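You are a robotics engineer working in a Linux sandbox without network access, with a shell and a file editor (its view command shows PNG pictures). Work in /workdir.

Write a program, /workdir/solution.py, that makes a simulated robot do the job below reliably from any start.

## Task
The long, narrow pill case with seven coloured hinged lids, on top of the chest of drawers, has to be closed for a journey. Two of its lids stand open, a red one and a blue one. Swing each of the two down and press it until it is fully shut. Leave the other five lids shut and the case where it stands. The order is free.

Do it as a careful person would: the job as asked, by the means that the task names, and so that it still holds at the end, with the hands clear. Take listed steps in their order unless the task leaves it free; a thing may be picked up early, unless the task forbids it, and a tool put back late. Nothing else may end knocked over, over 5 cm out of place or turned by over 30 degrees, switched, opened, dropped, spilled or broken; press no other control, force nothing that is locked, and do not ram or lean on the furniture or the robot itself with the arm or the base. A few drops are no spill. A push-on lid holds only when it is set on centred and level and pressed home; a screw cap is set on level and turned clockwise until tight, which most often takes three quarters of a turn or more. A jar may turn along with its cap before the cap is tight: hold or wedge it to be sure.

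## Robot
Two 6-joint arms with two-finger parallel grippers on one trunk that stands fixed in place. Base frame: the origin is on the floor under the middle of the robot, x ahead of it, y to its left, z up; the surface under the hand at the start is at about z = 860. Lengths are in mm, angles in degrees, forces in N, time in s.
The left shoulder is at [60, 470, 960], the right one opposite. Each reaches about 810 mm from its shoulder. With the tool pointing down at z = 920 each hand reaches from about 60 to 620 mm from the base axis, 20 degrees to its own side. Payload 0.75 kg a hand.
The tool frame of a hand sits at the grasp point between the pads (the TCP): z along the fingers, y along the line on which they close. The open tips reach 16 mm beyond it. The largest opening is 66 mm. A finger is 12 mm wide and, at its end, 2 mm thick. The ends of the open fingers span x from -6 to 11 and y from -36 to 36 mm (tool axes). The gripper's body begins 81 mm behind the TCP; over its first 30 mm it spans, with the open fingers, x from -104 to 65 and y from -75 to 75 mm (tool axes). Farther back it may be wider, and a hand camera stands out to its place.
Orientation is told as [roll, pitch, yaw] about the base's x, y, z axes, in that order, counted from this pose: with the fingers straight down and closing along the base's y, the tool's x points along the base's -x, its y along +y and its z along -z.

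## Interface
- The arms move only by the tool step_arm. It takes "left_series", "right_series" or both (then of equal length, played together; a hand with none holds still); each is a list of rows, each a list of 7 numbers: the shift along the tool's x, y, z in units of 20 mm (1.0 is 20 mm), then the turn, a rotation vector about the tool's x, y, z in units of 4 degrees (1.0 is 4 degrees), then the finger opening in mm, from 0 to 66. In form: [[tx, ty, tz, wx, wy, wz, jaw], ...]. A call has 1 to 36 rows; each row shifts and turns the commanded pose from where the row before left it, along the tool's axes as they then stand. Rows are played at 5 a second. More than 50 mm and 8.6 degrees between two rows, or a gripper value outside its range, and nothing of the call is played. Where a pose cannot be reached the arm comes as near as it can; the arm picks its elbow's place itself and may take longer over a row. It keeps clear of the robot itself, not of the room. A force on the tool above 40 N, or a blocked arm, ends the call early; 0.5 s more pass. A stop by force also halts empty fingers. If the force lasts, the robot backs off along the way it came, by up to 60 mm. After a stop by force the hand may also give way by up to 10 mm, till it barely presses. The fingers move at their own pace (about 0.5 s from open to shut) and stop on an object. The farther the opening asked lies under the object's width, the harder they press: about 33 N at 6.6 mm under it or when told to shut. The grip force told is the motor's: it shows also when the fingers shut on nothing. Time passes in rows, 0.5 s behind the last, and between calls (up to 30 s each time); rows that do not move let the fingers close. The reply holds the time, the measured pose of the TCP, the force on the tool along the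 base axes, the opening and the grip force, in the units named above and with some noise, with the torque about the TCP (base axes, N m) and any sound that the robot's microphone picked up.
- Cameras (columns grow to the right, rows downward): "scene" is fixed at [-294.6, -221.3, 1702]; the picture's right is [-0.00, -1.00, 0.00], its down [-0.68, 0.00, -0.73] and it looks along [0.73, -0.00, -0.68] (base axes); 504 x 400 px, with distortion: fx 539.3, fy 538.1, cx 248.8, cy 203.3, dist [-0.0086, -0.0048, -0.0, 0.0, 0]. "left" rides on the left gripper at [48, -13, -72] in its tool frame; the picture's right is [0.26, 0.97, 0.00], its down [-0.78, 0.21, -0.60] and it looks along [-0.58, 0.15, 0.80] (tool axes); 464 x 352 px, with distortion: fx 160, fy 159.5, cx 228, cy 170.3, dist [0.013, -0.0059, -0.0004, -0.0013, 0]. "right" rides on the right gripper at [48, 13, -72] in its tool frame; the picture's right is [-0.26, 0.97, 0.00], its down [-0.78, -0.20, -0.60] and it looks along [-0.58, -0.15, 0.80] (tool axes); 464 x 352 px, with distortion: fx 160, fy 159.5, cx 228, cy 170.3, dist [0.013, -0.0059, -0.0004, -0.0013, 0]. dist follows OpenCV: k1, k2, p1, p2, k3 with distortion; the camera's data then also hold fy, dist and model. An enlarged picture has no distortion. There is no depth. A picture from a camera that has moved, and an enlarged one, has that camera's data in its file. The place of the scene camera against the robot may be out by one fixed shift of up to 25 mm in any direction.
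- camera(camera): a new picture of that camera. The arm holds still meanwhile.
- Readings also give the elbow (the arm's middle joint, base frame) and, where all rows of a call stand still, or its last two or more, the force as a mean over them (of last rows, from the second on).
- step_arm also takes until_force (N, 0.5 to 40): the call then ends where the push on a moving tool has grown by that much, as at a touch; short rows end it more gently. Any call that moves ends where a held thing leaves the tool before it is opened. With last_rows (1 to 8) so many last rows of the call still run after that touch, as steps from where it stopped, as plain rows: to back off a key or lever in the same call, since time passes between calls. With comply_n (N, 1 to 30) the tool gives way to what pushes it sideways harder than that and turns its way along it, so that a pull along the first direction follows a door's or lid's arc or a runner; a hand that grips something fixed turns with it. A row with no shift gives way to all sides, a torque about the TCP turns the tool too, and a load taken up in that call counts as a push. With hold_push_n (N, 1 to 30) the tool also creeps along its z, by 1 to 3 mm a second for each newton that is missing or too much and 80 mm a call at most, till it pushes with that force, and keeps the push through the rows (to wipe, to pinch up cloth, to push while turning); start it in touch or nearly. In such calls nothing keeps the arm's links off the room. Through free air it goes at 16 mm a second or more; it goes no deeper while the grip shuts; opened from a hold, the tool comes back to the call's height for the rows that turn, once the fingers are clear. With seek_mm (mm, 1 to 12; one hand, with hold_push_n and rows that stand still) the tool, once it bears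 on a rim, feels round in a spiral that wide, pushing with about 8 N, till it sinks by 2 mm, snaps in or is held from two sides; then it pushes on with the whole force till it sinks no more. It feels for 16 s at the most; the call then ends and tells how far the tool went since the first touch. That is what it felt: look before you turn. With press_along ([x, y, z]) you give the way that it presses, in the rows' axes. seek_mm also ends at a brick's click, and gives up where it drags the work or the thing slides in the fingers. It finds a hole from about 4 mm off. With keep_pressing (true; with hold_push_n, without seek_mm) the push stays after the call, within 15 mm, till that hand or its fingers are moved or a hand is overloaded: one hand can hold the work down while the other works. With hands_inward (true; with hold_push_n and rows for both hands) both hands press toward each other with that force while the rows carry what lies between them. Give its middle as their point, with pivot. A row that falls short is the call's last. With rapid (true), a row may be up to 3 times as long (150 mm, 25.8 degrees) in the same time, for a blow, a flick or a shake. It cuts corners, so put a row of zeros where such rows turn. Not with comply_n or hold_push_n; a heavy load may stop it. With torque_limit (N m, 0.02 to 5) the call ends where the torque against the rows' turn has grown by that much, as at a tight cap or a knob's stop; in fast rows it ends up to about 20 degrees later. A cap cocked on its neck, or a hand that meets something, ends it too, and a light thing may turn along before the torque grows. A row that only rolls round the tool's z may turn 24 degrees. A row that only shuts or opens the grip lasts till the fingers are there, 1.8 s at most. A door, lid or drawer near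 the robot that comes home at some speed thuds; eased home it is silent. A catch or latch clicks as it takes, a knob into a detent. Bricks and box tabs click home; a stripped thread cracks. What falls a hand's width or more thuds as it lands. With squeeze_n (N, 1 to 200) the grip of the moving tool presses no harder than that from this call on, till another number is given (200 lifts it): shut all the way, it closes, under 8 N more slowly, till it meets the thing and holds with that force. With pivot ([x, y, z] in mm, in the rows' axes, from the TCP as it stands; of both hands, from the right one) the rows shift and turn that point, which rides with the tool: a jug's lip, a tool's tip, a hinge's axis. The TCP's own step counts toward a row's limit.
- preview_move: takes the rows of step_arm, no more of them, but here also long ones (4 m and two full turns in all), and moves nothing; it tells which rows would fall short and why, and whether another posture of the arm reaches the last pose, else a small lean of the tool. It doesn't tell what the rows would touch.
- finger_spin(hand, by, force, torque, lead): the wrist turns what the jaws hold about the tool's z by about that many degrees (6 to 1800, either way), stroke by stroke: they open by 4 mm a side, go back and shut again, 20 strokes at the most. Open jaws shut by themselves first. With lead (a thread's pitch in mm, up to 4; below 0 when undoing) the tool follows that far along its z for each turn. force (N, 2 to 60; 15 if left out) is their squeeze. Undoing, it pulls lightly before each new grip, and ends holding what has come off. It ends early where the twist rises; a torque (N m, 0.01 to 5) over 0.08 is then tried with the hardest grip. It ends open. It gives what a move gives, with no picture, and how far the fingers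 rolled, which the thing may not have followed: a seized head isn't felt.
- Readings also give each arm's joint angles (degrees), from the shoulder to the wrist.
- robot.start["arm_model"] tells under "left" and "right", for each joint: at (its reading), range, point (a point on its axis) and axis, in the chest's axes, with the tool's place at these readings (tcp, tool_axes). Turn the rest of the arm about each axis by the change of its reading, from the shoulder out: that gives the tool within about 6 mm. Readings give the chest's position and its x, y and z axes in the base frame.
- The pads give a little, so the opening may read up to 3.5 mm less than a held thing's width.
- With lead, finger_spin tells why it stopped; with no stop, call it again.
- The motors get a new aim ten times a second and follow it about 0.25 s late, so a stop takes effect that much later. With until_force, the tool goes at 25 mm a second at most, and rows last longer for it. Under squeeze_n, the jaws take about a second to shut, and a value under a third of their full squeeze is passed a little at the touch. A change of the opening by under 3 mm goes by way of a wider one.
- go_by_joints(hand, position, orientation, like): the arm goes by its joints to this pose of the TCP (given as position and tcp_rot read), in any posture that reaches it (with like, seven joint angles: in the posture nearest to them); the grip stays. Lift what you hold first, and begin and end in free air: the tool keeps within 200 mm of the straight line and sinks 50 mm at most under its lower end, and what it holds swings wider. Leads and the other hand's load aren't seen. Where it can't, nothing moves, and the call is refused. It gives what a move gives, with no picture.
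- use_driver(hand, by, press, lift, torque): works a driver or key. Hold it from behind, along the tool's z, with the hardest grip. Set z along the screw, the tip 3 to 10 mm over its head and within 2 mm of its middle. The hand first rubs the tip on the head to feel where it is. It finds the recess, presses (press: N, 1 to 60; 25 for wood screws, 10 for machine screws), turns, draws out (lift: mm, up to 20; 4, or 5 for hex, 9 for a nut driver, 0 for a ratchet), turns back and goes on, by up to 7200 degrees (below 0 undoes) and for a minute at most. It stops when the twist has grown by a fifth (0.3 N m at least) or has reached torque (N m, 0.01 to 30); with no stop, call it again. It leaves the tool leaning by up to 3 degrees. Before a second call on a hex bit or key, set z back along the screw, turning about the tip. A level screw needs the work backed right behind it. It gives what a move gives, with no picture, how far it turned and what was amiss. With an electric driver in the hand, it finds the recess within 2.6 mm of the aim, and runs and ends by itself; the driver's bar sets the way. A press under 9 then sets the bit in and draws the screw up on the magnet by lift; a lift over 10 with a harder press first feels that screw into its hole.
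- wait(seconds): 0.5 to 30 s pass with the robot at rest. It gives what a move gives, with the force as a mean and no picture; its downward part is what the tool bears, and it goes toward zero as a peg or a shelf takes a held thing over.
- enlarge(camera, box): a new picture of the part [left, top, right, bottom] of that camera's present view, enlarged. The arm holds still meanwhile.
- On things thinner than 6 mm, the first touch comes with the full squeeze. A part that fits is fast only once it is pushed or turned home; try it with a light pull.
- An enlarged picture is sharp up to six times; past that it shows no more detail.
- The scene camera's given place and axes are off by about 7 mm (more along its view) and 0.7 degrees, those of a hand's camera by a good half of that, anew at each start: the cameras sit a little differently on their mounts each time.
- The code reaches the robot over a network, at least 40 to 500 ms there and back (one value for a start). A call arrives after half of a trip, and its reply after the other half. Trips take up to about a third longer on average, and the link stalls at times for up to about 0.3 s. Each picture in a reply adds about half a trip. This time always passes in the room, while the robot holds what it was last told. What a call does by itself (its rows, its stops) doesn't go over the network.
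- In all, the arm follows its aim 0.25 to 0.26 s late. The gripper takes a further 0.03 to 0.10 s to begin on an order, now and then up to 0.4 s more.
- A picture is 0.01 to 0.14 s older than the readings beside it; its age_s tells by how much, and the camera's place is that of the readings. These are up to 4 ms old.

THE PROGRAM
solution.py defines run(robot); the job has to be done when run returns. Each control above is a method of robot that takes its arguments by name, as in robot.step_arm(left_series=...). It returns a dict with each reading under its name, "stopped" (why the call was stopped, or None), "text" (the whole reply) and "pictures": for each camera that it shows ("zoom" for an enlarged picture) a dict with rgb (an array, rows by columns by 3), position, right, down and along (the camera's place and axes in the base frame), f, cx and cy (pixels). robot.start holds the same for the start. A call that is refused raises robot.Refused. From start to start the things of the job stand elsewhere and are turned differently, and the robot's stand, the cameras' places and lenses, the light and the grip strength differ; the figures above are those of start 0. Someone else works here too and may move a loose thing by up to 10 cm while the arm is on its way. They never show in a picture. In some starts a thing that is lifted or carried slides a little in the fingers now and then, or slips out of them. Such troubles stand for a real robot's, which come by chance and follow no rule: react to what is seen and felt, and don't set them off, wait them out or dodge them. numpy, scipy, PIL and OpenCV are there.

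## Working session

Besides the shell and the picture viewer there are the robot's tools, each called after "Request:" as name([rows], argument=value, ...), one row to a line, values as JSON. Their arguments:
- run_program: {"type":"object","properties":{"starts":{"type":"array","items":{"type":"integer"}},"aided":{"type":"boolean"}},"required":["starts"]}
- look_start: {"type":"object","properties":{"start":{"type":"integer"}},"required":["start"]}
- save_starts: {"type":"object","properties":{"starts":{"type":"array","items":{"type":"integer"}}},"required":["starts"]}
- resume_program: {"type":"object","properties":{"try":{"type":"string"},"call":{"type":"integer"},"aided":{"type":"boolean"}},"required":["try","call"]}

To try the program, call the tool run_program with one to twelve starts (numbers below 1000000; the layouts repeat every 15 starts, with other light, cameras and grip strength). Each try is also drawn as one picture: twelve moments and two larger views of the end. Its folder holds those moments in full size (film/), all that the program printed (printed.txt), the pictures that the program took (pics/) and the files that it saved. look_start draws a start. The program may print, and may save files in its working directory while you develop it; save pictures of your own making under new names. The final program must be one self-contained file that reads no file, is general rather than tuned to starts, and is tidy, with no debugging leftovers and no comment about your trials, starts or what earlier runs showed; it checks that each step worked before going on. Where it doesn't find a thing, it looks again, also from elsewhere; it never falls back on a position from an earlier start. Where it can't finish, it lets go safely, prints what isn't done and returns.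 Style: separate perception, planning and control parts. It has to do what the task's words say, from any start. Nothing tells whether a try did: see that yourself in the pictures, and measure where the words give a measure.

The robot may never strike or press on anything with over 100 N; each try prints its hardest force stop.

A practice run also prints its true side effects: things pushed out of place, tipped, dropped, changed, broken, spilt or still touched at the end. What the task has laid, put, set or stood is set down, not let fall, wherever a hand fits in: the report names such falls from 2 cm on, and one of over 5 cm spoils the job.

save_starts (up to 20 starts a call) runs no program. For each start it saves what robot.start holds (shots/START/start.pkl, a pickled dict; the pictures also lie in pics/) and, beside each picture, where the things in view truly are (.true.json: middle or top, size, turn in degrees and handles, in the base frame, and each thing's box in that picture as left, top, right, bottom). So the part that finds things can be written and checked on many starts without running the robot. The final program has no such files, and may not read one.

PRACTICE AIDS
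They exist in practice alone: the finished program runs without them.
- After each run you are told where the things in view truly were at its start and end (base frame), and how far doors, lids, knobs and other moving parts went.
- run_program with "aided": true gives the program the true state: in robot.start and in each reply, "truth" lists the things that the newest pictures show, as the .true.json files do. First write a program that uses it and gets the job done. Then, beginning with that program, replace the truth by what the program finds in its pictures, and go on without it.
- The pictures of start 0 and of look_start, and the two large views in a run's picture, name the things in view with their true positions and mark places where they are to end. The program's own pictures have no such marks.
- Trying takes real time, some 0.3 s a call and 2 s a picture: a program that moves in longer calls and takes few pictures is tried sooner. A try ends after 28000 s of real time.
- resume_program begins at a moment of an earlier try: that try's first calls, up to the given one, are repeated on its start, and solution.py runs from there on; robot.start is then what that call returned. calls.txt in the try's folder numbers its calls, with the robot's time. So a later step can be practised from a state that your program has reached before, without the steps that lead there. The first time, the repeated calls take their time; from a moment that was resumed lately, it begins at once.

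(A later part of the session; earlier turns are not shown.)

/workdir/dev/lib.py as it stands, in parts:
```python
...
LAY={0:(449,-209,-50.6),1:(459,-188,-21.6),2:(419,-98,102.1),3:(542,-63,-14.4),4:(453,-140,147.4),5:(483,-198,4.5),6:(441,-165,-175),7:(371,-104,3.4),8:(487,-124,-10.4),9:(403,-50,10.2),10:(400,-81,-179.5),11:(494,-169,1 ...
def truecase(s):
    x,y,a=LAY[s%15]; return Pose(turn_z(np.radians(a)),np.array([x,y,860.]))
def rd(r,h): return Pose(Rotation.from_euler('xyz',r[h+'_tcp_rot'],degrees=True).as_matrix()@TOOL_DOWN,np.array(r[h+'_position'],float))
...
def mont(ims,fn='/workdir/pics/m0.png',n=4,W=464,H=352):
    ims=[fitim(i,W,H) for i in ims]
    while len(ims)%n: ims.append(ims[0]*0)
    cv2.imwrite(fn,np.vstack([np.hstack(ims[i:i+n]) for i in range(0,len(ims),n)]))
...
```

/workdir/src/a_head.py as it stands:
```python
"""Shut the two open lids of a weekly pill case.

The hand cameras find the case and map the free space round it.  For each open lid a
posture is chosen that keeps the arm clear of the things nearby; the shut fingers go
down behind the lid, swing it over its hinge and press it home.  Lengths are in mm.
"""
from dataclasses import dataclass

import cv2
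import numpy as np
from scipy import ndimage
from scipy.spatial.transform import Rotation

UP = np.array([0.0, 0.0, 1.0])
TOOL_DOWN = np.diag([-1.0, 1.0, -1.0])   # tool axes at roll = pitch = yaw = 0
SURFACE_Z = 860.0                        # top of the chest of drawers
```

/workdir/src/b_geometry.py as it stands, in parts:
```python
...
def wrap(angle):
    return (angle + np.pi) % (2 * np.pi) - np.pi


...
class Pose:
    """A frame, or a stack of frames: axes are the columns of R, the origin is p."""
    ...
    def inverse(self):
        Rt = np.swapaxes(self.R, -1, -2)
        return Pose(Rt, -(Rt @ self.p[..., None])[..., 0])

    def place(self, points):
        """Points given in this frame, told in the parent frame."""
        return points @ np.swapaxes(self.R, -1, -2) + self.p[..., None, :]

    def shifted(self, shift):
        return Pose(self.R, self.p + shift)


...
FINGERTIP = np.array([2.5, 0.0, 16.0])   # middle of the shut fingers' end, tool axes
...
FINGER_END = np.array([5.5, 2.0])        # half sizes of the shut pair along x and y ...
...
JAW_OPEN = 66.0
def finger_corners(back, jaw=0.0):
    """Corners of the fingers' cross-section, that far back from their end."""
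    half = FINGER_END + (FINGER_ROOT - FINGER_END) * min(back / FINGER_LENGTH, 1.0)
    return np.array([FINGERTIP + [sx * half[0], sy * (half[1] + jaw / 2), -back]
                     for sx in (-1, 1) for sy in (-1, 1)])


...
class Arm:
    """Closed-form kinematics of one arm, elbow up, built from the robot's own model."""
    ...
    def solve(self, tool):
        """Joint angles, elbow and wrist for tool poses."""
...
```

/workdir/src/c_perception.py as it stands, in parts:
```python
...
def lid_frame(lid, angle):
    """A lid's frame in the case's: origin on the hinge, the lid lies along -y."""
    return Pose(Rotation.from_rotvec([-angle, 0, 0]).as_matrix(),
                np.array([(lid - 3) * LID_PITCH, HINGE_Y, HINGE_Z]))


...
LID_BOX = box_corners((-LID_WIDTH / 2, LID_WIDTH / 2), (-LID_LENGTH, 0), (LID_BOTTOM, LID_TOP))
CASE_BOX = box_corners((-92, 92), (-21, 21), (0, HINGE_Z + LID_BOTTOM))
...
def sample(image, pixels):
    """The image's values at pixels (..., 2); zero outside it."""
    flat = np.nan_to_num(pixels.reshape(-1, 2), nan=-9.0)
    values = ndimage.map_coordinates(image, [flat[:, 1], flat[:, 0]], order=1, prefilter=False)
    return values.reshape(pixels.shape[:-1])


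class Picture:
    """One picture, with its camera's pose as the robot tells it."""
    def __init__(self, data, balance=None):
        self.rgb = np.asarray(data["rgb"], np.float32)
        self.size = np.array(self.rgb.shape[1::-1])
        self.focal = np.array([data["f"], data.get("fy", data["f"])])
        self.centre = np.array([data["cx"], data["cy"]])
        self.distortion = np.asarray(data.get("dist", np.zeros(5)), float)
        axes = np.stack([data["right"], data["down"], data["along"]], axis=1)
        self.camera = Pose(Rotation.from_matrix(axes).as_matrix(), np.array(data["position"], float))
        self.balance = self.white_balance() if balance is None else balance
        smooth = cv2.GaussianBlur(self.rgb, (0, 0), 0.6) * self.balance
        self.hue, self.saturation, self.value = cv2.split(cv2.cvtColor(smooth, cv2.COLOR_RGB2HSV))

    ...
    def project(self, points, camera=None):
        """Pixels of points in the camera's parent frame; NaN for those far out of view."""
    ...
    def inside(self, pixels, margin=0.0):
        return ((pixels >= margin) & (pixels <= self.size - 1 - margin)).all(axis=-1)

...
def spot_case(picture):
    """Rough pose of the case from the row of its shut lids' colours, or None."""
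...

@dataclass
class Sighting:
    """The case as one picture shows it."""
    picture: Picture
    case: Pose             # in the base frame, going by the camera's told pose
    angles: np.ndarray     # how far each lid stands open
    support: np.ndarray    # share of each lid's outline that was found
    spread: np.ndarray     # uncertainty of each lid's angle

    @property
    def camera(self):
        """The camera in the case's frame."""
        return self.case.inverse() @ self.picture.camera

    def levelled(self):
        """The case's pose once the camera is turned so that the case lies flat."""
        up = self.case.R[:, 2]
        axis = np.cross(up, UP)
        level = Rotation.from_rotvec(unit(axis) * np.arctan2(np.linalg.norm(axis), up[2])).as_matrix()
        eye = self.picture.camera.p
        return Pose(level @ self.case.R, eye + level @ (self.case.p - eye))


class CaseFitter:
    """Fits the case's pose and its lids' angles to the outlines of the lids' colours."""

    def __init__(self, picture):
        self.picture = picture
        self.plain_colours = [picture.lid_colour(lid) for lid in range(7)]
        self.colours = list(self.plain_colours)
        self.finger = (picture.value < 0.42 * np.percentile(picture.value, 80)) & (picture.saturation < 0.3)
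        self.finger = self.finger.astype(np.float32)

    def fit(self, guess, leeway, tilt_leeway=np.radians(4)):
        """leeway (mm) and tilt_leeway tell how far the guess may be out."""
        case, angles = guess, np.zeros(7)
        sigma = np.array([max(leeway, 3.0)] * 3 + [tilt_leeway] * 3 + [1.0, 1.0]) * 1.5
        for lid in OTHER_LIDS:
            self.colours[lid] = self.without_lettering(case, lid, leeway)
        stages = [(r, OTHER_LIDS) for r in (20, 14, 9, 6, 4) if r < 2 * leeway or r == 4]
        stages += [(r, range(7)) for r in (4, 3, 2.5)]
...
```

```bash
cd /workdir; python - <<'E'
exec(open('dev/lib.py').read())
L=pickle.load(open('runs/005_start2/log.pkl','rb'))
A=Arm('right',L[0][1]); prev=None; n=0
import collections
print(collections.Counter(t for t,r,c in L))
for t,r,c in L[1:]:
    if c is None or 'right_position' not in r or c[0]!='right': continue
    qc=np.degrees(A.solve(Pose(c[2],c[1]))[0]); qm=np.degrees(A.solve(rd(r,'right'))[0])
    if prev is not None and t!='go' and n<80:
        print(t[:3],c[1],(rd(r,'right').p-c[1]).round(),'dq',qm-prev,'ld',qc-qm)
    prev=qm; n+=1
E
```

```text
Counter({'lag': 112, 'go': 14, 'start': 1, 'hand0_0': 1, 'hand45_0': 1, 'hand90_0': 1, 'hand90_66': 1, 'hand135_0': 1, 'hand180_0': 1})
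lag [ 381.5 -131.6 1027.7] [-3.  1.  2.] dq [-0.1  0.2 -0.9  0.   1.  -0.2] ld [-0.2  0.4 -0.1 -0.1 -0.1 -0.2]
lag [ 383.  -133.2 1035.4] [-1.  0.  2.] dq [-0.5  0.2 -1.8  0.   1.5 -0.4] ld [-0.1  0.2  0.  -0.1 -0.1 -0.1]
lag [ 384.5 -134.8 1043.1] [-2.  1.  2.] dq [-0.1  0.  -1.4  0.   1.4 -0.1] ld [-0.2  0.3 -0.2 -0.1  0.  -0.2]
lag [ 386.  -136.3 1050.8] [-2. -0.  2.] dq [-0.4  0.1 -1.7  0.   1.6 -0.4] ld [-0.1  0.4 -0.2 -0.1 -0.  -0.1]
lag [ 384.8 -129.8 1046.4] [-0. -4.  2.] dq [ 0.2  0.8 -0.3  0.  -0.   0.3] ld [ 0.4  0.4 -0.3 -0.1 -0.4  0.2]
lag [ 383.5 -123.3 1041.9] [ 0. -3.  2.] dq [ 0.7  1.  -0.8 -0.1 -0.1  0.6] ld [ 0.3  0.2  0.  -0.1 -0.6  0.3]
lag [ 382.2 -116.7 1037.5] [-1. -2.  1.] dq [ 0.9  0.8 -0.2 -0.  -0.7  1. ] ld [ 0.1  0.3 -0.3 -0.1 -0.3 -0. ]
lag [ 380.9 -110.2 1033.1] [-1. -3.  2.] dq [ 0.6  0.8 -0.6  0.1 -0.2  0.6] ld [ 0.1  0.4 -0.3 -0.2 -0.4  0. ]
lag [ 386.8 -105.9 1029.9] [-2. -0.  2.] dq [ 0.   1.7 -2.1 -0.  -0.  -0.1] ld [-0.1  0.5 -0.5 -0.1  0.1 -0.1]
lag [ 392.8 -101.6 1026.7] [-1.  1.  2.] dq [-0.1  2.1 -3.   0.   0.8 -0.1] ld [-0.1  0.2  0.1 -0.1 -0.1 -0.2]
lag [ 398.7  -97.2 1023.5] [-0.  0.  2.] dq [-0.3  2.1 -2.8  0.   0.7 -0.3] ld [ 0.   0.   0.3 -0.1 -0.2 -0. ]
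lag [ 404.6  -92.9 1020.3] [-1.  1.  2.] dq [-0.   2.  -2.9 -0.1  1.  -0. ] ld [-0.1  0.   0.4 -0.1 -0.4 -0.1]
lag [ 397.5  -96.5 1020.5] [  3.   1. -15.] dq [-0.   0.1  3.2  0.1 -1.3  0.1] ld [ 0.2 -2.2  0.8 -0.2 -0.5  0.1]
lag [ 390.3 -100.  1020.8] [  4.   0. -15.] dq [ 0.2 -2.1  3.4 -0.1 -1.3  0.2] ld [ 0.4 -2.2  0.8 -0.1 -0.5  0.3]
lag [ 383.1 -103.5 1021. ] [  3.   1. -14.] dq [ 0.5 -2.   3.1  0.  -1.1  0.5] ld [ 0.3 -2.1  0.8 -0.1 -0.6  0.2]
lag [ 375.9 -107.1 1021.2] [  3.   1. -14.] dq [ 0.4 -1.9  3.1  0.1 -1.2  0.3] ld [ 0.3 -2.   0.7 -0.2 -0.4  0.3]
lag [ 368.9 -107.7 1017.5] [  2.   0. -13.] dq [ 0.6 -1.5  3.1 -0.1 -1.6  0.7] ld [ 0.2 -1.7  0.3 -0.1 -0.2  0.2]
lag [ 361.9 -108.4 1013.7] [  3.   1. -12.] dq [ 0.6 -1.   2.2  0.  -1.2  0.6] ld [ 0.2 -1.9  0.6 -0.1 -0.4  0.1]
lag [ 354.9 -109.1 1009.9] [  3.   0. -12.] dq [ 0.5 -1.2  2.4  0.  -1.3  0.4] ld [ 0.3 -1.8  0.7 -0.2 -0.5  0.3]
lag [ 347.8 -109.7 1006.2] [  2.   0. -11.] dq [ 0.7 -1.2  2.6 -0.1 -1.4  0.8] ld [ 0.3 -1.7  0.4 -0.1 -0.4  0.2]
lag [ 353.9 -105.2 1008.8] [-1. -0. -2.] dq [ 0.  -0.1 -2.2 -0.   0.9  0. ] ld [ 0.  -0.  -0.3 -0.1  0.1 -0.1]
lag [ 360.  -100.7 1011.4] [-2.  0.  1.] dq [-0.1  1.3 -3.2  0.   1.5 -0.2] ld [-0.1  0.3 -0.2 -0.1  0.1 -0.1]
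lag [ 366.   -96.2 1014. ] [-2.  0.  2.] dq [-0.2  1.7 -3.3  0.   1.6 -0.2] ld [-0.2  0.3 -0.2 -0.1  0.  -0.2]
lag [ 372.1  -91.7 1016.7] [-1.  1.  2.] dq [-0.3  2.1 -3.9  0.   1.8 -0.4] ld [-0.1  0.1  0.2 -0.1 -0.1  0. ]
lag [ 369.2  -99.1 1017.6] [  1.   2. -13.] dq [-0.3  0.   2.6  0.  -0.8 -0.2] ld [-0.  -1.8  0.4 -0.2 -0.3 -0. ]
lag [ 366.3 -106.5 1018.5] [  0.   4. -12.] dq [-0.1 -1.6  2.3 -0.  -0.7 -0.1] ld [-0.2 -2.   0.8 -0.2 -0.5 -0.2]
lag [ 363.3 -113.9 1019.4] [  1.   3. -14.] dq [-0.4 -1.6  2.7 -0.  -1.1 -0.4] ld [-0.1 -2.1  0.6 -0.1 -0.2 -0.1]
lag [ 360.4 -121.2 1020.3] [  1.   4. -12.] dq [-0.3 -1.6  2.1 -0.  -0.5 -0.3] ld [-0.2 -2.2  1.  -0.1 -0.5 -0.1]
lag [ 367.4 -124.7 1022.1] [ -1.   2. -14.] dq [-0.9 -0.2  0.2 -0.  -0.  -1. ] ld [-0.2 -1.5 -0.3 -0.1  0.1 -0. ]
lag [ 374.4 -128.1 1023.9] [ -1.   1. -11.] dq [-1.   0.  -0.8  0.   0.4 -0.9] ld [-0.1 -1.  -0.5 -0.1  0.2 -0.1]
lag [ 381.5 -131.5 1025.7] [-1.  1. -5.] dq [-0.9  0.  -1.6  0.   0.9 -0.9] ld [-0.1 -0.6 -0.1 -0.2 -0.  -0.1]
lag [ 388.5 -134.9 1027.5] [-2.  0. -1.] dq [-0.9 -0.1 -1.1 -0.   0.6 -0.9] ld [-0.1  0.1 -0.3 -0.1  0.  -0.1]
lag [ 394.6 -134.3 1022.4] [-2.  1.  2.] dq [-0.4  1.  -1.  -0.  -0.1 -0.4] ld [-0.2  0.2  0.  -0.1 -0.2 -0.2]
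lag [ 400.8 -133.6 1017.4] [-4.  0.  1.] dq [-0.4  0.9 -0.4 -0.  -0.2 -0.5] ld [-0.3  0.4 -0.4 -0.1 -0.3 -0.2]
lag [ 406.9 -133.  1012.3] [-3. -1.  2.] dq [-0.6  1.2 -1.  -0.  -0.2 -0.5] ld [-0.1  0.4 -0.3 -0.1 -0.4 -0.1]
lag [ 413.1 -132.3 1007.2] [-3. -2.  1.] dq [-0.6  1.1 -0.7  0.1 -0.3 -0.6] ld [-0.   0.4 -0.5 -0.2 -0.3 -0. ]
lag [ 406.1 -135.8 1008.9] [ 3.  0. -8.] dq [ 0.   0.   1.4 -0.1 -0.7  0. ] ld [ 0.3 -1.4  0.6 -0.1 -0.4  0.3]
lag [ 399.1 -139.3 1010.6] [  3.  -1. -12.] dq [ 0.1 -1.3  2.7 -0.  -0.8  0.2] ld [ 0.4 -1.7  0.4 -0.1 -0.3  0.3]
lag [ 392.1 -142.8 1012.3] [  3.  -0. -11.] dq [ 0.3 -1.6  2.   0.  -0.4  0.3] ld [ 0.4 -1.8  0.7 -0.1 -0.6  0.3]
lag [ 385.1 -146.2 1013.9] [  4.  -1. -11.] dq [ 0.2 -1.7  2.2  0.1 -0.7  0.2] ld [ 0.5 -1.8  0.7 -0.2 -0.5  0.4]
lag [ 377.3 -147.9 1012.7] [  3.  -0. -11.] dq [ 0.7 -1.5  2.5  0.  -1.   0.6] ld [ 0.3 -1.7  0.5 -0.2 -0.4  0.4]
lag [ 369.6 -149.5 1011.5] [  3.   0. -12.] dq [ 0.6 -1.3  2.4 -0.1 -1.2  0.7] ld [ 0.3 -1.7  0.4 -0.2 -0.2  0.2]
lag [ 361.8 -151.1 1010.3] [  2.  -0. -11.] dq [ 0.6 -1.5  2.4  0.  -0.9  0.6] ld [ 0.3 -1.5  0.1 -0.2 -0.2  0.2]
lag [ 354.1 -152.7 1009.1] [  3.  -1. -10.] dq [ 0.5 -1.3  2.  -0.1 -0.8  0.4] ld [ 0.4 -1.5  0.2 -0.1 -0.2  0.4]
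lag [ 360.4 -150.1 1013.2] [-1. -1. -5.] dq [-0.  -0.  -1.8  0.   1.  -0. ] ld [ 0.  -0.3 -0.5 -0.2  0.1  0. ]
lag [ 366.8 -147.6 1017.4] [-1. -0.  2.] dq [-0.3  0.6 -3.1 -0.   1.6 -0.3] ld [-0.   0.3 -0.  -0.1 -0.2 -0. ]
lag [ 373.1 -145.1 1021.6] [-1. -0.  2.] dq [-0.4  1.2 -2.4  0.1  1.1 -0.4] ld [ 0.   0.4 -0.3 -0.2  0.1  0. ]
lag [ 379.5 -142.6 1025.7] [-2.  0.  2.] dq [-0.2  1.4 -2.9 -0.1  1.6 -0.2] ld [-0.1  0.4 -0.2 -0.1  0.  -0.1]
lag [ 374.4 -143.6 1031.8] [ 2. -1. -4.] dq [-0.   0.1 -0.2  0.   0.8  0.1] ld [ 0.3 -0.6  0.2 -0.2 -0.1  0.2]
lag [ 369.3 -144.6 1037.9] [  2.   1. -10.] dq [ 0.5 -0.1  0.2  0.   0.5  0.5] ld [ 0.2 -1.4  0.1 -0.2  0.1  0.1]
lag [ 364.2 -145.6 1044. ] [  4.   2. -11.] dq [ 0.3 -0.5 -0.2  0.   0.9  0.2] ld [ 0.3 -1.8  0.4 -0.2 -0.1  0.3]
lag [ 359.1 -146.6 1050.1] [  3.   1. -12.] dq [ 0.4 -0.8  0.   0.   1.   0.5] ld [ 0.3 -1.8  0.5 -0.2 -0.3  0.2]
lag [ 354.3 -142.5 1045.2] [ 4.  0. -9.] dq [ 0.7 -0.2  0.7 -0.1 -0.5  0.7] ld [ 0.4 -1.7  0.9 -0.1 -0.8  0.3]
lag [ 349.5 -138.5 1040.3] [  3.   1. -10.] dq [ 0.9 -0.1  1.2 -0.1 -1.2  0.8] ld [ 0.3 -1.7  0.7 -0.1 -0.6  0.3]
lag [ 344.6 -134.4 1035.4] [  3.   1. -10.] dq [ 0.8 -0.1  1.2  0.  -1.1  0.9] ld [ 0.3 -1.6  0.5 -0.1 -0.4  0.2]
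lag [ 339.8 -130.3 1030.5] [  2.   1. -11.] dq [ 0.9 -0.1  1.3  0.  -1.2  0.8] ld [ 0.2 -1.6  0.2 -0.1 -0.2  0.2]
lag [ 486.8  -76.  1031.3] [ 0. -1.  1.] dq [-0.4  2.2 -3.8  0.3  0.9 -0.7] ld [ 0.2 -0.   0.3 -0.5 -0.4  0.4]
lag [ 493.6  -72.1 1032.7] [-1. -2.  1.] dq [-0.2  2.  -3.8  0.1  1.7 -0.2] ld [ 0.2  0.3 -0.3 -0.5 -0.1  0.4]
lag [ 500.5  -68.1 1034. ] [ 0. -1.  1.] dq [-0.2  3.2 -6.   0.1  2.9 -0.3] ld [ 0.3 -0.2  0.7 -0.5 -0.7  0.4]
lag [ 507.3  -64.2 1035.4] [ 1. -1.  1.] dq [-0.2  3.4 -6.3  0.   3.  -0.1] ld [ 0.3 -0.4  1.  -0.4 -0.8  0.3]
lag [ 508.3  -68.9 1029. ] [  2.   2. -18.] dq [-0.3  0.4  3.8  0.1 -2.4 -0.2] ld [ 0.1 -2.4  1.4 -0.4 -1.   0.1]
lag [ 509.3  -73.6 1022.6] [  1.   1. -21.] dq [-0.5 -1.6  4.6  0.2 -2.7 -0.5] ld [ 0.1 -2.2  0.3 -0.4 -0.5  0.2]
lag [ 510.3  -78.4 1016.3] [  1.   1. -21.] dq [-0.5 -0.9  2.9  0.3 -2.  -0.6] ld [ 0.1 -2.3  0.6 -0.5 -0.6  0.3]
lag [ 511.4  -83.1 1009.9] [  1.   2. -21.] dq [-0.4 -0.7  2.4  0.1 -1.7 -0.3] ld [ 0.  -2.6  1.1 -0.5 -0.9  0.2]
lag [ 505.   -87.8 1008.6] [  1.   1. -21.] dq [-0.1 -2.5  4.6  0.  -2.3 -0.1] ld [ 0.2 -2.4  0.7 -0.5 -0.6  0.3]
lag [ 498.6  -92.4 1007.4] [  2.   1. -21.] dq [ 0.  -2.1  3.9 -0.  -1.8  0. ] ld [ 0.2 -2.5  0.7 -0.5 -0.5  0.4]
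lag [ 492.2  -97.1 1006.1] [  2.   1. -20.] dq [ 0.  -1.9  3.2 -0.  -1.3  0. ] ld [ 0.3 -2.5  1.  -0.6 -0.8  0.5]
lag [ 485.8 -101.7 1004.8] [  2.   0. -19.] dq [-0.  -2.2  3.8  0.  -1.7 -0. ] ld [ 0.4 -2.2  0.6 -0.6 -0.6  0.6]
```

```bash
cd /workdir; python - <<'E'
exec(open('dev/lib.py').read())
ims=[]
for s in (12,7):
    L,_,_=pickle.load(open(f'runs/006_start{s}/log.pkl','rb'))
    P=[(e[1]['pictures']['right'],e[2][1]) for e in L if e[0]=='survey' and 'right' in e[1]['pictures']]
    Q=[(e[1]['pictures']['right'],e[2][1]) for e in L if e[0] in('shut','close') and 'right' in e[1]['pictures']]
    for grp,jaw in((P,66),(Q,0)):
        m=np.median([p['rgb'] for p,_ in grp],axis=0).astype('u1') if jaw else grp[0][0]['rgb']
        pic=Picture(grp[0][0]); tool=rd(grp[0][1],'right')
        k=4; im=cv2.resize(np.clip(m[:,:,::-1]*1.5,0,255).astype('u1'),None,fx=k,fy=k,interpolation=cv2.INTER_CUBIC)
        for back in(0,20,40):
            for u in pic.project(tool.place(finger_corners(back,jaw))): cv2.circle(im,tuple(((u+.5)*k-.5).round().astype(int)),3,(0,255,0),-1)
        print((tool.inverse()@pic.camera).p, grp[0][1]['right_gripper_width'])
        ims.append(im[100*k:220*k,130*k:330*k])
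cv2.imwrite('pics/m0.png',np.vstack([np.hstack(ims[:2]),np.hstack(ims[2:])]))
E
```

```text
[ 47.8  12.1 -71.4] 65.9
[ 48.1  11.6 -71.4] 0.0
[ 49.5  13.9 -71.8] 66.2
[ 48.3  11.4 -71.6] 0.1
```

View /workdir/pics/m0.png

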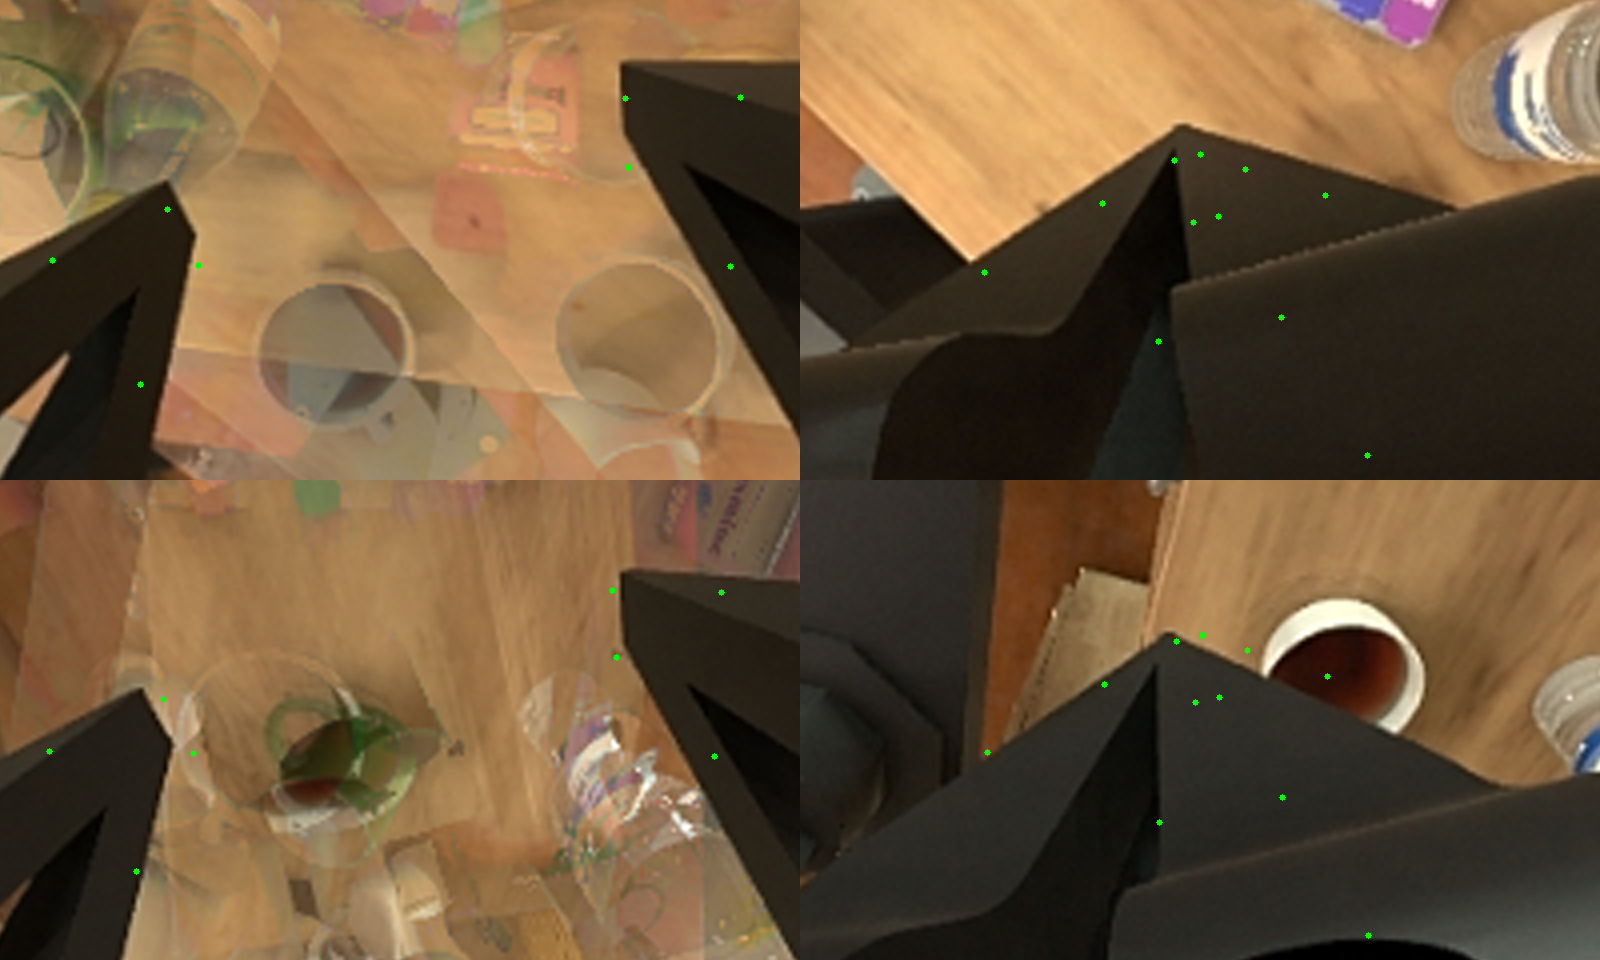

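```bash
cd /workdir; cat > src/d_space.py <<'E'


def calibrate_mount(pictures, told):
    """The hand camera's pose in the tool frame, corrected by where the open fingers' tips show."""
    picture = pictures[0]
    brightest = np.max([p.value / np.percentile(p.value, 80) for p in pictures], axis=0)
    corners = FINGERTIP + np.array([[FINGER_END[0], side * (JAW_OPEN / 2 + 0.5), 0] for side in (-1, 1)])
    seen = []
    for expected, inward in zip(picture.project(corners, told), (0.5, -0.5)):
        origin = np.rint(expected).astype(int) - 24
        patch = cv2.resize(brightest[origin[1]:origin[1] + 49, origin[0]:origin[0] + 49], None, fx=4, fy=4)
        dark = patch < np.interp(0.4, (0, 1), np.percentile(patch, (8, 80)))
        labels, count = ndimage.label(dark)
        if count == 0:
            return None
        finger = (np.argwhere(labels == 1 + np.bincount(labels.ravel())[1:].argmax())[:, ::-1] - 1.5) / 4
        seen.append(origin + finger[np.argmax(finger @ [inward, -1.0])])
    fit = least_squares(lambda shift: (picture.project(corners, told.shifted(shift)) - seen).ravel(), np.zeros(3))
    return told.shifted(fit.x) if np.linalg.norm(fit.x) < 15 and np.abs(fit.fun).max() < 2.5 else None


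class Surroundings:
    """How high things may stand round the case.

    Wherever a camera sees the bare surface, its line of sight is free, and so is the room
    above that line.  What no such line has cleared counts as taken.
    """

    CELL = 4.0
    HALF_SIDE = 340.0
    HEIGHT = 248.0           # nothing on the chest is taken to be higher
    HANDLE_HEIGHT = 100.0    # up to here things may jut out over the bare surface

    def __init__(self, case):
        self.case = case
        self.ticks = np.arange(-self.HALF_SIDE, self.HALF_SIDE + 1, self.CELL)
        self.levels = np.arange(0, self.HEIGHT + 1, self.CELL)
        self.ground = case.p + np.stack(np.meshgrid(self.ticks, self.ticks, [0.0], indexing="ij"), -1)[:, :, 0]
        self.views = []

    def view_of(self, sighting):
        """The eye (in cells) and, for each cell of the surface, whether it shows bare or covered."""
        picture, camera = sighting.picture, self.case @ sighting.camera
        pixels = picture.project(self.ground, camera)
        shown = picture.inside(pixels, 1)
        r, g, b = (np.log(sample(cv2.GaussianBlur(picture.rgb[..., c], (0, 0), 0.6), pixels) + 2) for c in range(3))
        warm, yellow = r - g, g - b
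        near = shown & (np.linalg.norm(self.ground - self.case.p, axis=-1) < 150)
        like = near & (warm > 0.15) & (warm < 0.5) & (yellow > 0.22) & (yellow < 0.7)
        if like.sum() < 100:
            return None
        warm, yellow, shade = warm - np.median(warm[like]), yellow - np.median(yellow[like]), np.median(g[like]) - g
        deepen = np.clip(shade, 0, 1)
        wood = ((warm > -0.08) & (warm < 0.08 + 0.12 * deepen) & (yellow > -0.11) & (yellow < 0.10 + 0.16 * deepen)
                & (shade < 1.0) & shown)
        eye = (camera.p - self.ground[0, 0]) / self.CELL
        own = np.zeros(wood.shape, np.uint8)
        boxes = [CASE_BOX * [1.03, 1.15, 1.1]] + [lid_frame(lid, sighting.angles[lid]).place(LID_BOX * [1.2, 1.15, 1])
                                                  for lid in range(7)]
        for box in boxes:
            cells = (self.case.place(box) - self.ground[0, 0]) / self.CELL
            cast = eye + (cells - eye) * (eye[2] / (eye[2] - cells[:, 2:]))
            cv2.fillConvexPoly(own, cv2.convexHull(np.rint(cast[:, 1::-1] * 16).astype(np.int32)), 1, shift=4)
        return eye, wood, ndimage.binary_dilation(own), shown & (shade < 1.0) & ~wood
E
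sed -i 's/^from scipy import ndimage$/from scipy import ndimage\nfrom scipy.optimize import least_squares/' src/a_head.py
cat >> dev/lib.py <<'E'
def sightings(s,run='006'):
    L,_,_=pickle.load(open(f'/workdir/runs/{run}_start{s}/log.pkl','rb')); out=[]
    for t,r,c in L[1:]:
        for k,d in r.get('pictures',{}).items():
            if k!='zoom': full=Picture(d); g=spot_case(full); name=k; continue
            if g is None: continue
            S=CaseFitter(Picture(d,full.balance)).fit(g,12)
            if S is None: continue
            S.picture=full; out.append((t,name,S))
    return L[0][1],out
E
python - <<'E'
exec(open('dev/lib.py').read())
ims=[]
for s in (12,7):
    st,SS=sightings(s)
    told=rd(st,'right').inverse()@Picture(st['pictures']['right']).camera
    ps=[S.picture for t,n,S in SS if n=='right' and t=='survey_zoom']
    for k in range(1,len(ps)+1):
        m=calibrate_mount(ps[:k],told); print(s,k,None if m is None else m.p-told.p)
    M=Surroundings(truecase(s))
    for t,n,S in SS:
        v=M.view_of(S)
        pix=S.picture.project(M.ground,M.case@S.camera)
        im=np.stack([sample(S.picture.rgb[...,c],pix) for c in(2,1,0)],-1)
        im[v[1]]=im[v[1]]*.5+[0,110,0]; im[v[2]]=im[v[2]]*.6+[100,0,0]
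        ims.append(cv2.resize(im[::-1,::-1].astype('u1'),None,fx=2,fy=2,interpolation=0))
    while len(ims)%4: ims.append(ims[0]*0)
mont(ims,W=342,H=342)
E
```

```text
12 1 [-6.6 -2.7  1.8]
12 2 [-6.5 -2.8  1.6]
12 3 [-6.5 -2.8  1.3]
12 4 [-6.6 -2.7  1.8]
7 1 None
7 2 None
7 3 [-6.   0.8  8.2]
7 4 [-6.   0.9  8.4]
```

View /workdir/pics/m0.png

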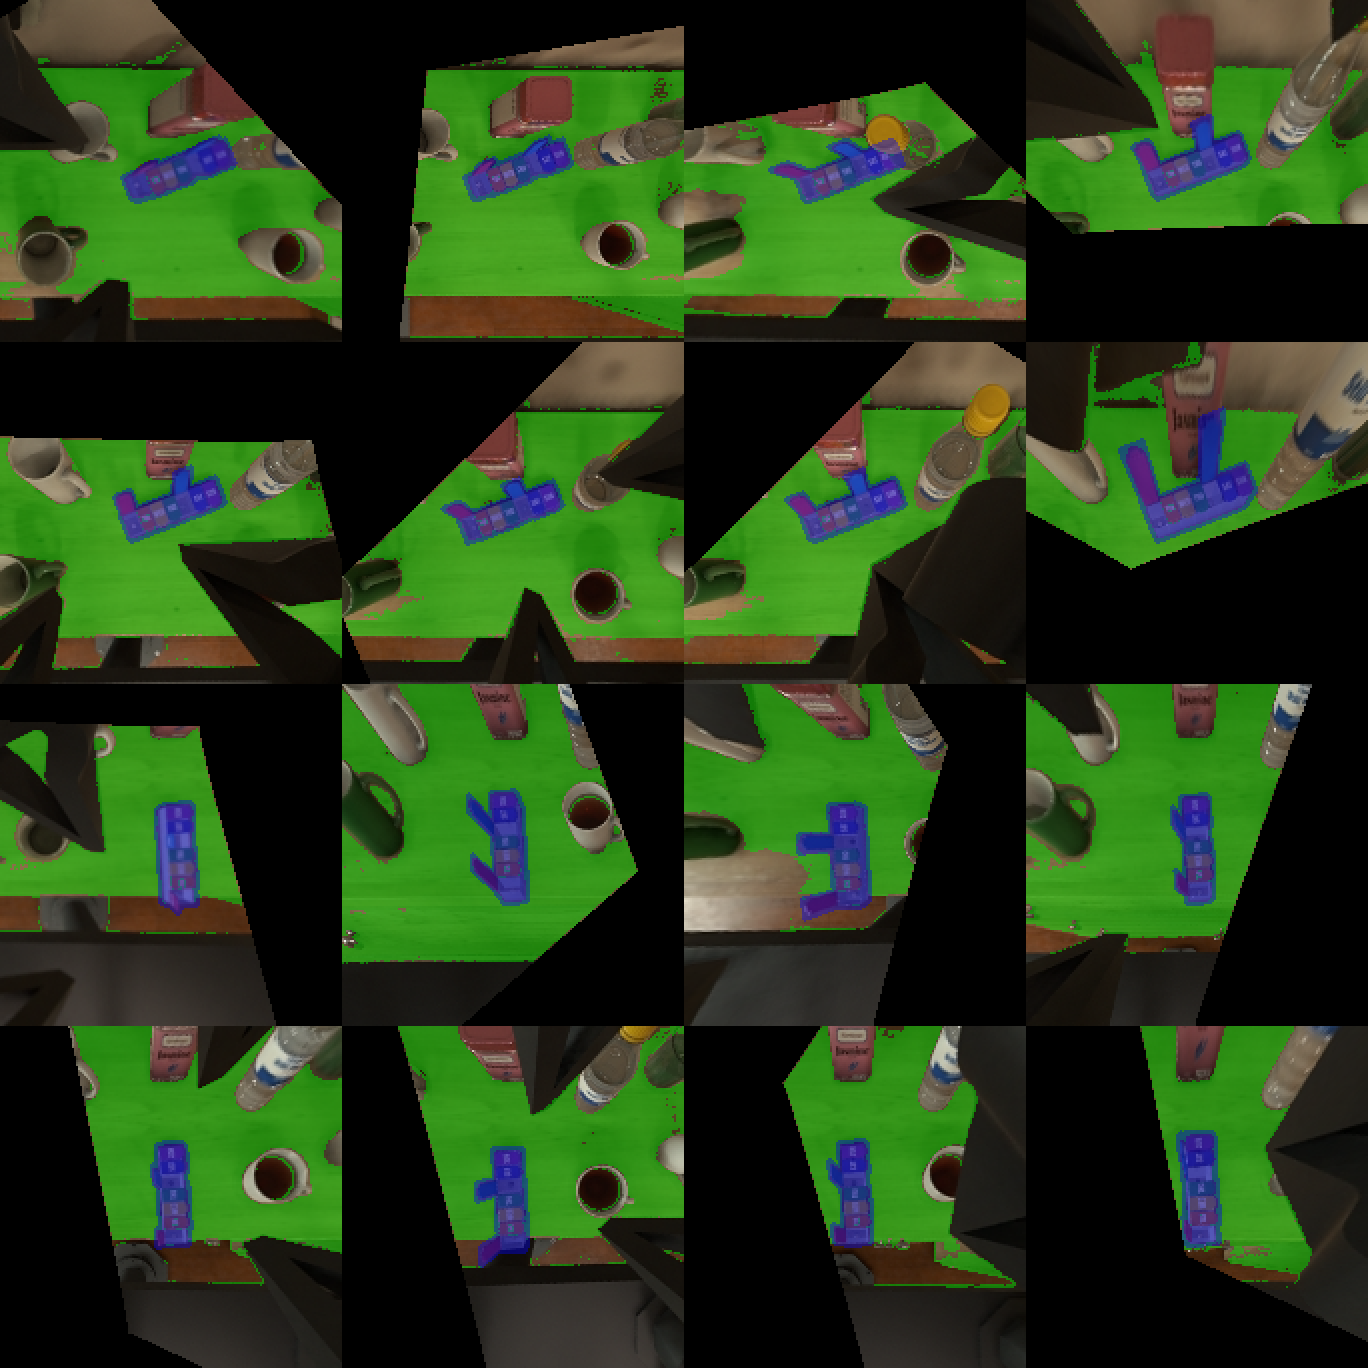

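```bash
cd /workdir; python - <<'E'
exec(open('dev/lib.py').read())
sh=[]
for s in list(range(14))+list(range(15,20)):
    st=pickle.load(open(f'shots/{s}/start.pkl','rb'))
    for h in('left','right'):
        p=Picture(st['pictures'][h]); told=rd(st,h).inverse()@p.camera
        m=calibrate_mount([p],told)
        if m is not None: sh.append(m.p-told.p)
print(len(sh),np.mean(sh,0),np.std(sh,0),np.abs(sh).max(0))
for s in (12,7):
    st,SS=sightings(s)
    for t,n,S in SS: print(s,n,S.support,S.levelled().p[:3]-truecase(s).p,np.degrees(wrap(np.arctan2(S.levelled().R[1,0],S.levelled().R[0,0])-np.radians(LAY[s][2]))).round(1))
T={}
for s in (1,4,5,9,11,12,13,16,19):
    for c in('scene','left','right'):
        d=json.load(open(f'shots/{s}/pics/000_{c}.true.json')); d=d['things'] if isinstance(d,dict) else d
        for x in d:
            if 'day' not in x['name'] and x['name']!='pill box': T[(x['name'],str(x.get('centre')))]=(x.get('size'),x.get('yaw'),x.get('foot_top_z'),x.get('top'))
for k,v in T.items(): print(k,v)
E
```

```text
30 [-1.   0.1  0.2] [3.6 2.8 5. ] [ 8.3  6.  10.6]
12 left [1.  1.  0.9 1.  0.9 1.  1. ] [-14.2  -1.9   2.7] -0.2
12 scene [1.  0.5 1.  1.  1.  1.  0.9] [ -3.6 -10.3   1.6] 0.4
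12 right [1.  0.7 0.9 1.  1.  1.  0.3] [11.4  0.7 -8.9] -2.8
12 right [1.  0.6 0.8 1.  1.  1.  1. ] [-1.1  6.8  4.5] -2.1
12 right [1.  0.6 0.8 1.  1.  1.  1. ] [ 3.9  7.3 12. ] -1.9
12 right [1.  0.6 0.8 1.  1.  1.  1. ] [4.  5.7 5.1] -2.6
12 right [1.  0.6 0.8 1.  1.  1.  1. ] [16.   6.4 10.9] -2.3
12 right [1.  0.8 1.  1.  0.9 1.  1. ] [-8.8 17.7  2.5] 1.3
7 left [0.8 0.8 0.9 0.9 1.  0.9 1. ] [  1.3 -10.8  11.4] -0.5
7 scene [1.  1.  0.8 1.  1.  1.  1. ] [16.2  3.7 -4.7] -0.6
7 right [1. 1. 1. 1. 1. 1. 1.] [ 1.5  5.4 12.5] -0.6
7 right [1.  1.  1.  0.9 1.  1.  1. ] [-7.8  2.7  6.5] 1.0
7 right [1.  1.  1.  1.  0.9 1.  1. ] [-9.1 -3.9 11.4] 0.9
7 right [0.8 1.  1.  1.  1.  1.  1. ] [-2.9 18.3 15.2] -0.4
7 right [1.  0.8 1.  1.  1.  1.  1. ] [-7.6  6.7  9.6] 0.4
7 right [0.9 1.  1.  0.8 0.7 1.  1. ] [-15.    8.3   3. ] 1.5
('teacup', '[390.0, -330.0, 891.0]') ([112.0, 86.0, 62.0], -110.0, [860.0, 922.0], None)
('mug', '[410.0, 80.0, 907.0]') ([116.0, 78.0, 95.0], -70.0, [860.0, 955.0], None)
('lid', '[570.0, -310.0, 1070.0]') ([32.0, 32.0, 13.0], -90.0, [1063.0, 1076.0], None)
('water bottle', '[570.0, -310.0, 966.0]') ([64.0, 64.0, 213.0], -90.0, [860.0, 1073.0], None)
('milk jug', '[440.0, -480.0, 910.0]') ([115.0, 75.0, 100.0], -170.0, [860.0, 960.0], None)
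('teaspoon', '[350.0, 250.0, 867.0]') ([140.0, 29.0, 14.0], 100.0, [860.0, 874.0], None)
('mug', '[580.0, 30.0, 907.0]') ([116.0, 78.0, 95.0], -120.0, [860.0, 955.0], None)
('jar candle', '[630.0, -460.0, 905.0]') ([80.0, 80.0, 90.0], -100.0, [860.0, 950.0], None)
('lid', '[640.0, -150.0, 967.0]') ([82.0, 82.0, 18.0], -90.0, [958.0, 976.0], None)
('tea tin', '[640.0, -150.0, 916.0]') ([74.0, 74.0, 113.0], -90.0, [860.0, 973.0], None)
('top chest drawer', '[445.0, 0.0, 731.0]') (None, None, None, None)
```

```bash
cd /workdir; python - <<'E'
s=open('src/d_space.py').read()
i=s.index('class Surroundings:')
s=s[:i]+'''@dataclass
class View:
    """One picture laid out on the surface's grid."""
    eye: np.ndarray        # the camera's place, in cells
    bare: np.ndarray       # cells that show the bare wood
    case: np.ndarray       # cells that the pill case hides
    covered: np.ndarray    # cells that some other thing hides


class Surroundings:
    """How high things may stand round the case.

    Wherever a camera sees the bare surface or the case, its line of sight is free, and so
    is the room above that line.  What no such line has cleared counts as taken.
    """

    CELL = 4.0
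    HALF_SIDE = 340.0
    HEIGHT = 248.0           # nothing on the chest is taken to be higher
    HANDLE_HEIGHT = 92.0     # up to here things may jut out over the bare surface

    def __init__(self, case):
        self.case = case
        ticks = np.arange(-self.HALF_SIDE, self.HALF_SIDE + 1, self.CELL)
        self.ground = case.p + np.stack(np.meshgrid(ticks, ticks, [0.0], indexing="ij"), axis=-1)[:, :, 0]
        self.levels = np.arange(int(self.HEIGHT / self.CELL))
        self.views = []
        self.heights = self.room = None

    def cells(self, points):
        return (points - self.ground[0, 0]) / self.CELL

    def view_of(self, sighting):
        picture, camera = sighting.picture, self.case @ sighting.camera
        eye = self.cells(camera.p)
        pixels = picture.project(self.ground, camera)
        shown = picture.inside(pixels, 1)
        r, g, b = (np.log(sample(picture.smooth[..., c], pixels) + 2) for c in range(3))
        warm, yellow = r - g, g - b
        usual = (shown & (np.linalg.norm(self.ground - self.case.p, axis=-1) < 150)
                 & (np.abs(warm - 0.3) < 0.15) & (np.abs(yellow - 0.43) < 0.22))
        if usual.sum() < 100:
            return None
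        warm, yellow = warm - np.median(warm[usual]), yellow - np.median(yellow[usual])
        shade = np.median(g[usual]) - g
        deepen = np.clip(shade, 0, 1)                    # shadows deepen the wood's colour
        wood = ((warm > -0.08) & (warm < 0.08 + 0.12 * deepen)
                & (yellow > -0.11) & (yellow < 0.10 + 0.16 * deepen) & (shade < 1) & shown)
        case = np.zeros(wood.shape, np.uint8)
        for lid in np.flatnonzero(sighting.support > 0.45):
            frame = lid_frame(lid, sighting.angles[lid])
            body = CASE_BOX * [1 / 6, 1.1, 1.1] + frame.p * [1, 0, 0]
            for box in (body, frame.place(LID_BOX * [1.1, 1.1, 1])):
                cells = self.cells(self.case.place(box))
                cast = eye + (cells - eye) * (eye[2] / (eye[2] - cells[:, 2:]))
                outline = cv2.convexHull(np.rint(cast[:, 1::-1] * 16).astype(np.int32))
                cv2.fillConvexPoly(case, outline, 1, shift=4)
        case = ndimage.binary_dilation(case) & shown
        bare = ndimage.binary_opening(wood | case, np.ones((3, 3))) & ~case
        return View(eye, bare, case, shown & (shade < 1) & ~wood & ~case)

    def along_sight(self, view, mask, to_ground=False):
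        """Carry a mask of the surface up the lines of sight to each level, or the levels down to it."""
        layers = []
        for level in self.levels:
            scale = view.eye[2] / max(view.eye[2] - level - 0.5, 2.0)
            scale = 1 / scale if to_ground else scale
            warp = np.array([[scale, 0, (1 - scale) * view.eye[1]], [0, scale, (1 - scale) * view.eye[0]]])
            layer = np.float32(mask[..., level] if to_ground else mask)
            layers.append(cv2.warpAffine(layer, warp, layer.shape[::-1], flags=cv2.INTER_LINEAR | cv2.WARP_INVERSE_MAP))
        return np.stack(layers, axis=-1) > (0.1 if to_ground else 0.9)

    def carve(self):
        """Work out the heights, and the room to the nearest taken place, from all views."""
        free = np.any([self.along_sight(view, view.bare | view.case) for view in self.views], axis=0)
        free[self.before_the_edge()] = True
        taken = ~np.logical_or.accumulate(free, axis=-1)
        low = self.levels * self.CELL < self.HANDLE_HEIGHT
        for view in self.views:
            taken |= ~free & low & self.along_sight(view, self.unexplained(view, taken))
        self.free = free
        self.heights = np.where(taken.any(axis=-1), len(self.levels) - taken[..., ::-1].argmax(axis=-1), 0)
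        
    def before_the_edge(self):
        """Cells between the robot and the surface's front edge."""
        bare = np.sum([view.bare | view.case for view in self.views], axis=0) >= 2
        top = np.zeros(bare.shape, np.uint8)
        if bare.any():
            cv2.fillConvexPoly(top, cv2.convexHull(cv2.findNonZero(bare.astype(np.uint8))), 1)
        return ~np.logical_or.accumulate(top, axis=0) & top.any(axis=0)

    def unexplained(self, view, taken):
        """Cells that are hidden in this view although nothing known stands in front of them."""
        return view.covered & ~self.along_sight(view, taken, to_ground=True).any(axis=-1)
'''
open('src/d_space.py','w').write(s)
s=open('src/c_perception.py').read()
s=s.replace("""        smooth = cv2.GaussianBlur(self.rgb, (0, 0), 0.6) * self.balance
        self.hue, self.saturation, self.value = cv2.split(cv2.cvtColor(smooth, cv2.COLOR_RGB2HSV))""","""        self.smooth = cv2.GaussianBlur(self.rgb, (0, 0), 0.6) * self.balance
        self.hue, self.saturation, self.value = cv2.split(cv2.cvtColor(self.smooth, cv2.COLOR_RGB2HSV))""")
open('src/c_perception.py','w').write(s)
E
cat >> dev/lib.py <<'E'
OFF={**{k:(0,0) for k in(1,4,5,9,11,12,13)},**{k:(0,50) for k in(2,6,7,8,10)},0:(50,-50),3:(50,50)}
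def true_heights(s,xy):
    """true heights above the surface at xy (...,2)"""
    q=xy-np.array(OFF[s%15]); H=np.zeros(xy.shape[:-1])
    def cyl(x,y,r,h): np.maximum(H,h*(np.hypot(q[...,0]-x,q[...,1]-y)<=r),out=H)
    def bar(x,y,a,r0,r1,w,h):
        d=q-[x,y]; u=d@[np.cos(np.radians(a)),np.sin(np.radians(a))]; v=d@[-np.sin(np.radians(a)),np.cos(np.radians(a))]
        np.maximum(H,h*((u>=r0)&(u<=r1)&(np.abs(v)<=w)),out=H)
    cyl(390,-330,43,62); bar(390,-330,-110,0,56,4,55)
    cyl(410,80,39,95); bar(410,80,-70,0,62,6,82); cyl(580,30,39,95); bar(580,30,-120,0,62,6,82)
    cyl(570,-310,32,165); cyl(570,-310,26,185); cyl(570,-310,16,216); cyl(440,-480,38,100); cyl(630,-460,40,90)
    bar(640,-150,0,-37,37,37,113); bar(640,-150,0,-41,41,41,116); cyl(540,316,80,240)
    H[q[...,0]>700]=400
    return H
def show_heights(M,s,k=3):
    H=M.heights*M.CELL; T=true_heights(s,M.ground[...,:2])
    im=cv2.applyColorMap(np.clip(H,0,255).astype('u1'),cv2.COLORMAP_TURBO); im[H==0]=(60,60,60)
    im[(T>H+6)&(T<300)]=(255,0,255)
    im=cv2.resize(im[::-1,::-1],None,fx=k,fy=k,interpolation=0); T=cv2.resize(T[::-1,::-1],None,fx=k,fy=k,interpolation=0)
    im[cv2.morphologyEx(T.astype('f4'),cv2.MORPH_GRADIENT,np.ones((2,2)))>0]=255
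    for l in range(7):
        c=(len(M.ground)-1-M.cells((M.case@lid_frame(l,np.radians(110)*(l in(0,4)))).place(LID_BOX))[:,1::-1]+.5)*k
        cv2.polylines(im,[cv2.convexHull(c.astype('i4'))],True,(0,0,0))
    return im
E
python - <<'E'
exec(open('dev/lib.py').read())
ims=[]
for s in (12,7):
    st,SS=sightings(s)
    for sel in([0,1,2,3,4,5],[1,2,3,4,5],[2,3,4,5]):
        M=Surroundings(truecase(s)); t0=time.time()
        M.views=[M.view_of(SS[i][2]) for i in sel]; M.carve(); print(time.time()-t0)
        ims.append(show_heights(M,s))
mont(ims,n=3,W=513,H=513)
E
```

```text
0.3252251148223877
0.30579495429992676
0.2058415412902832
0.30266809463500977
0.2524399757385254
0.21386933326721191
```

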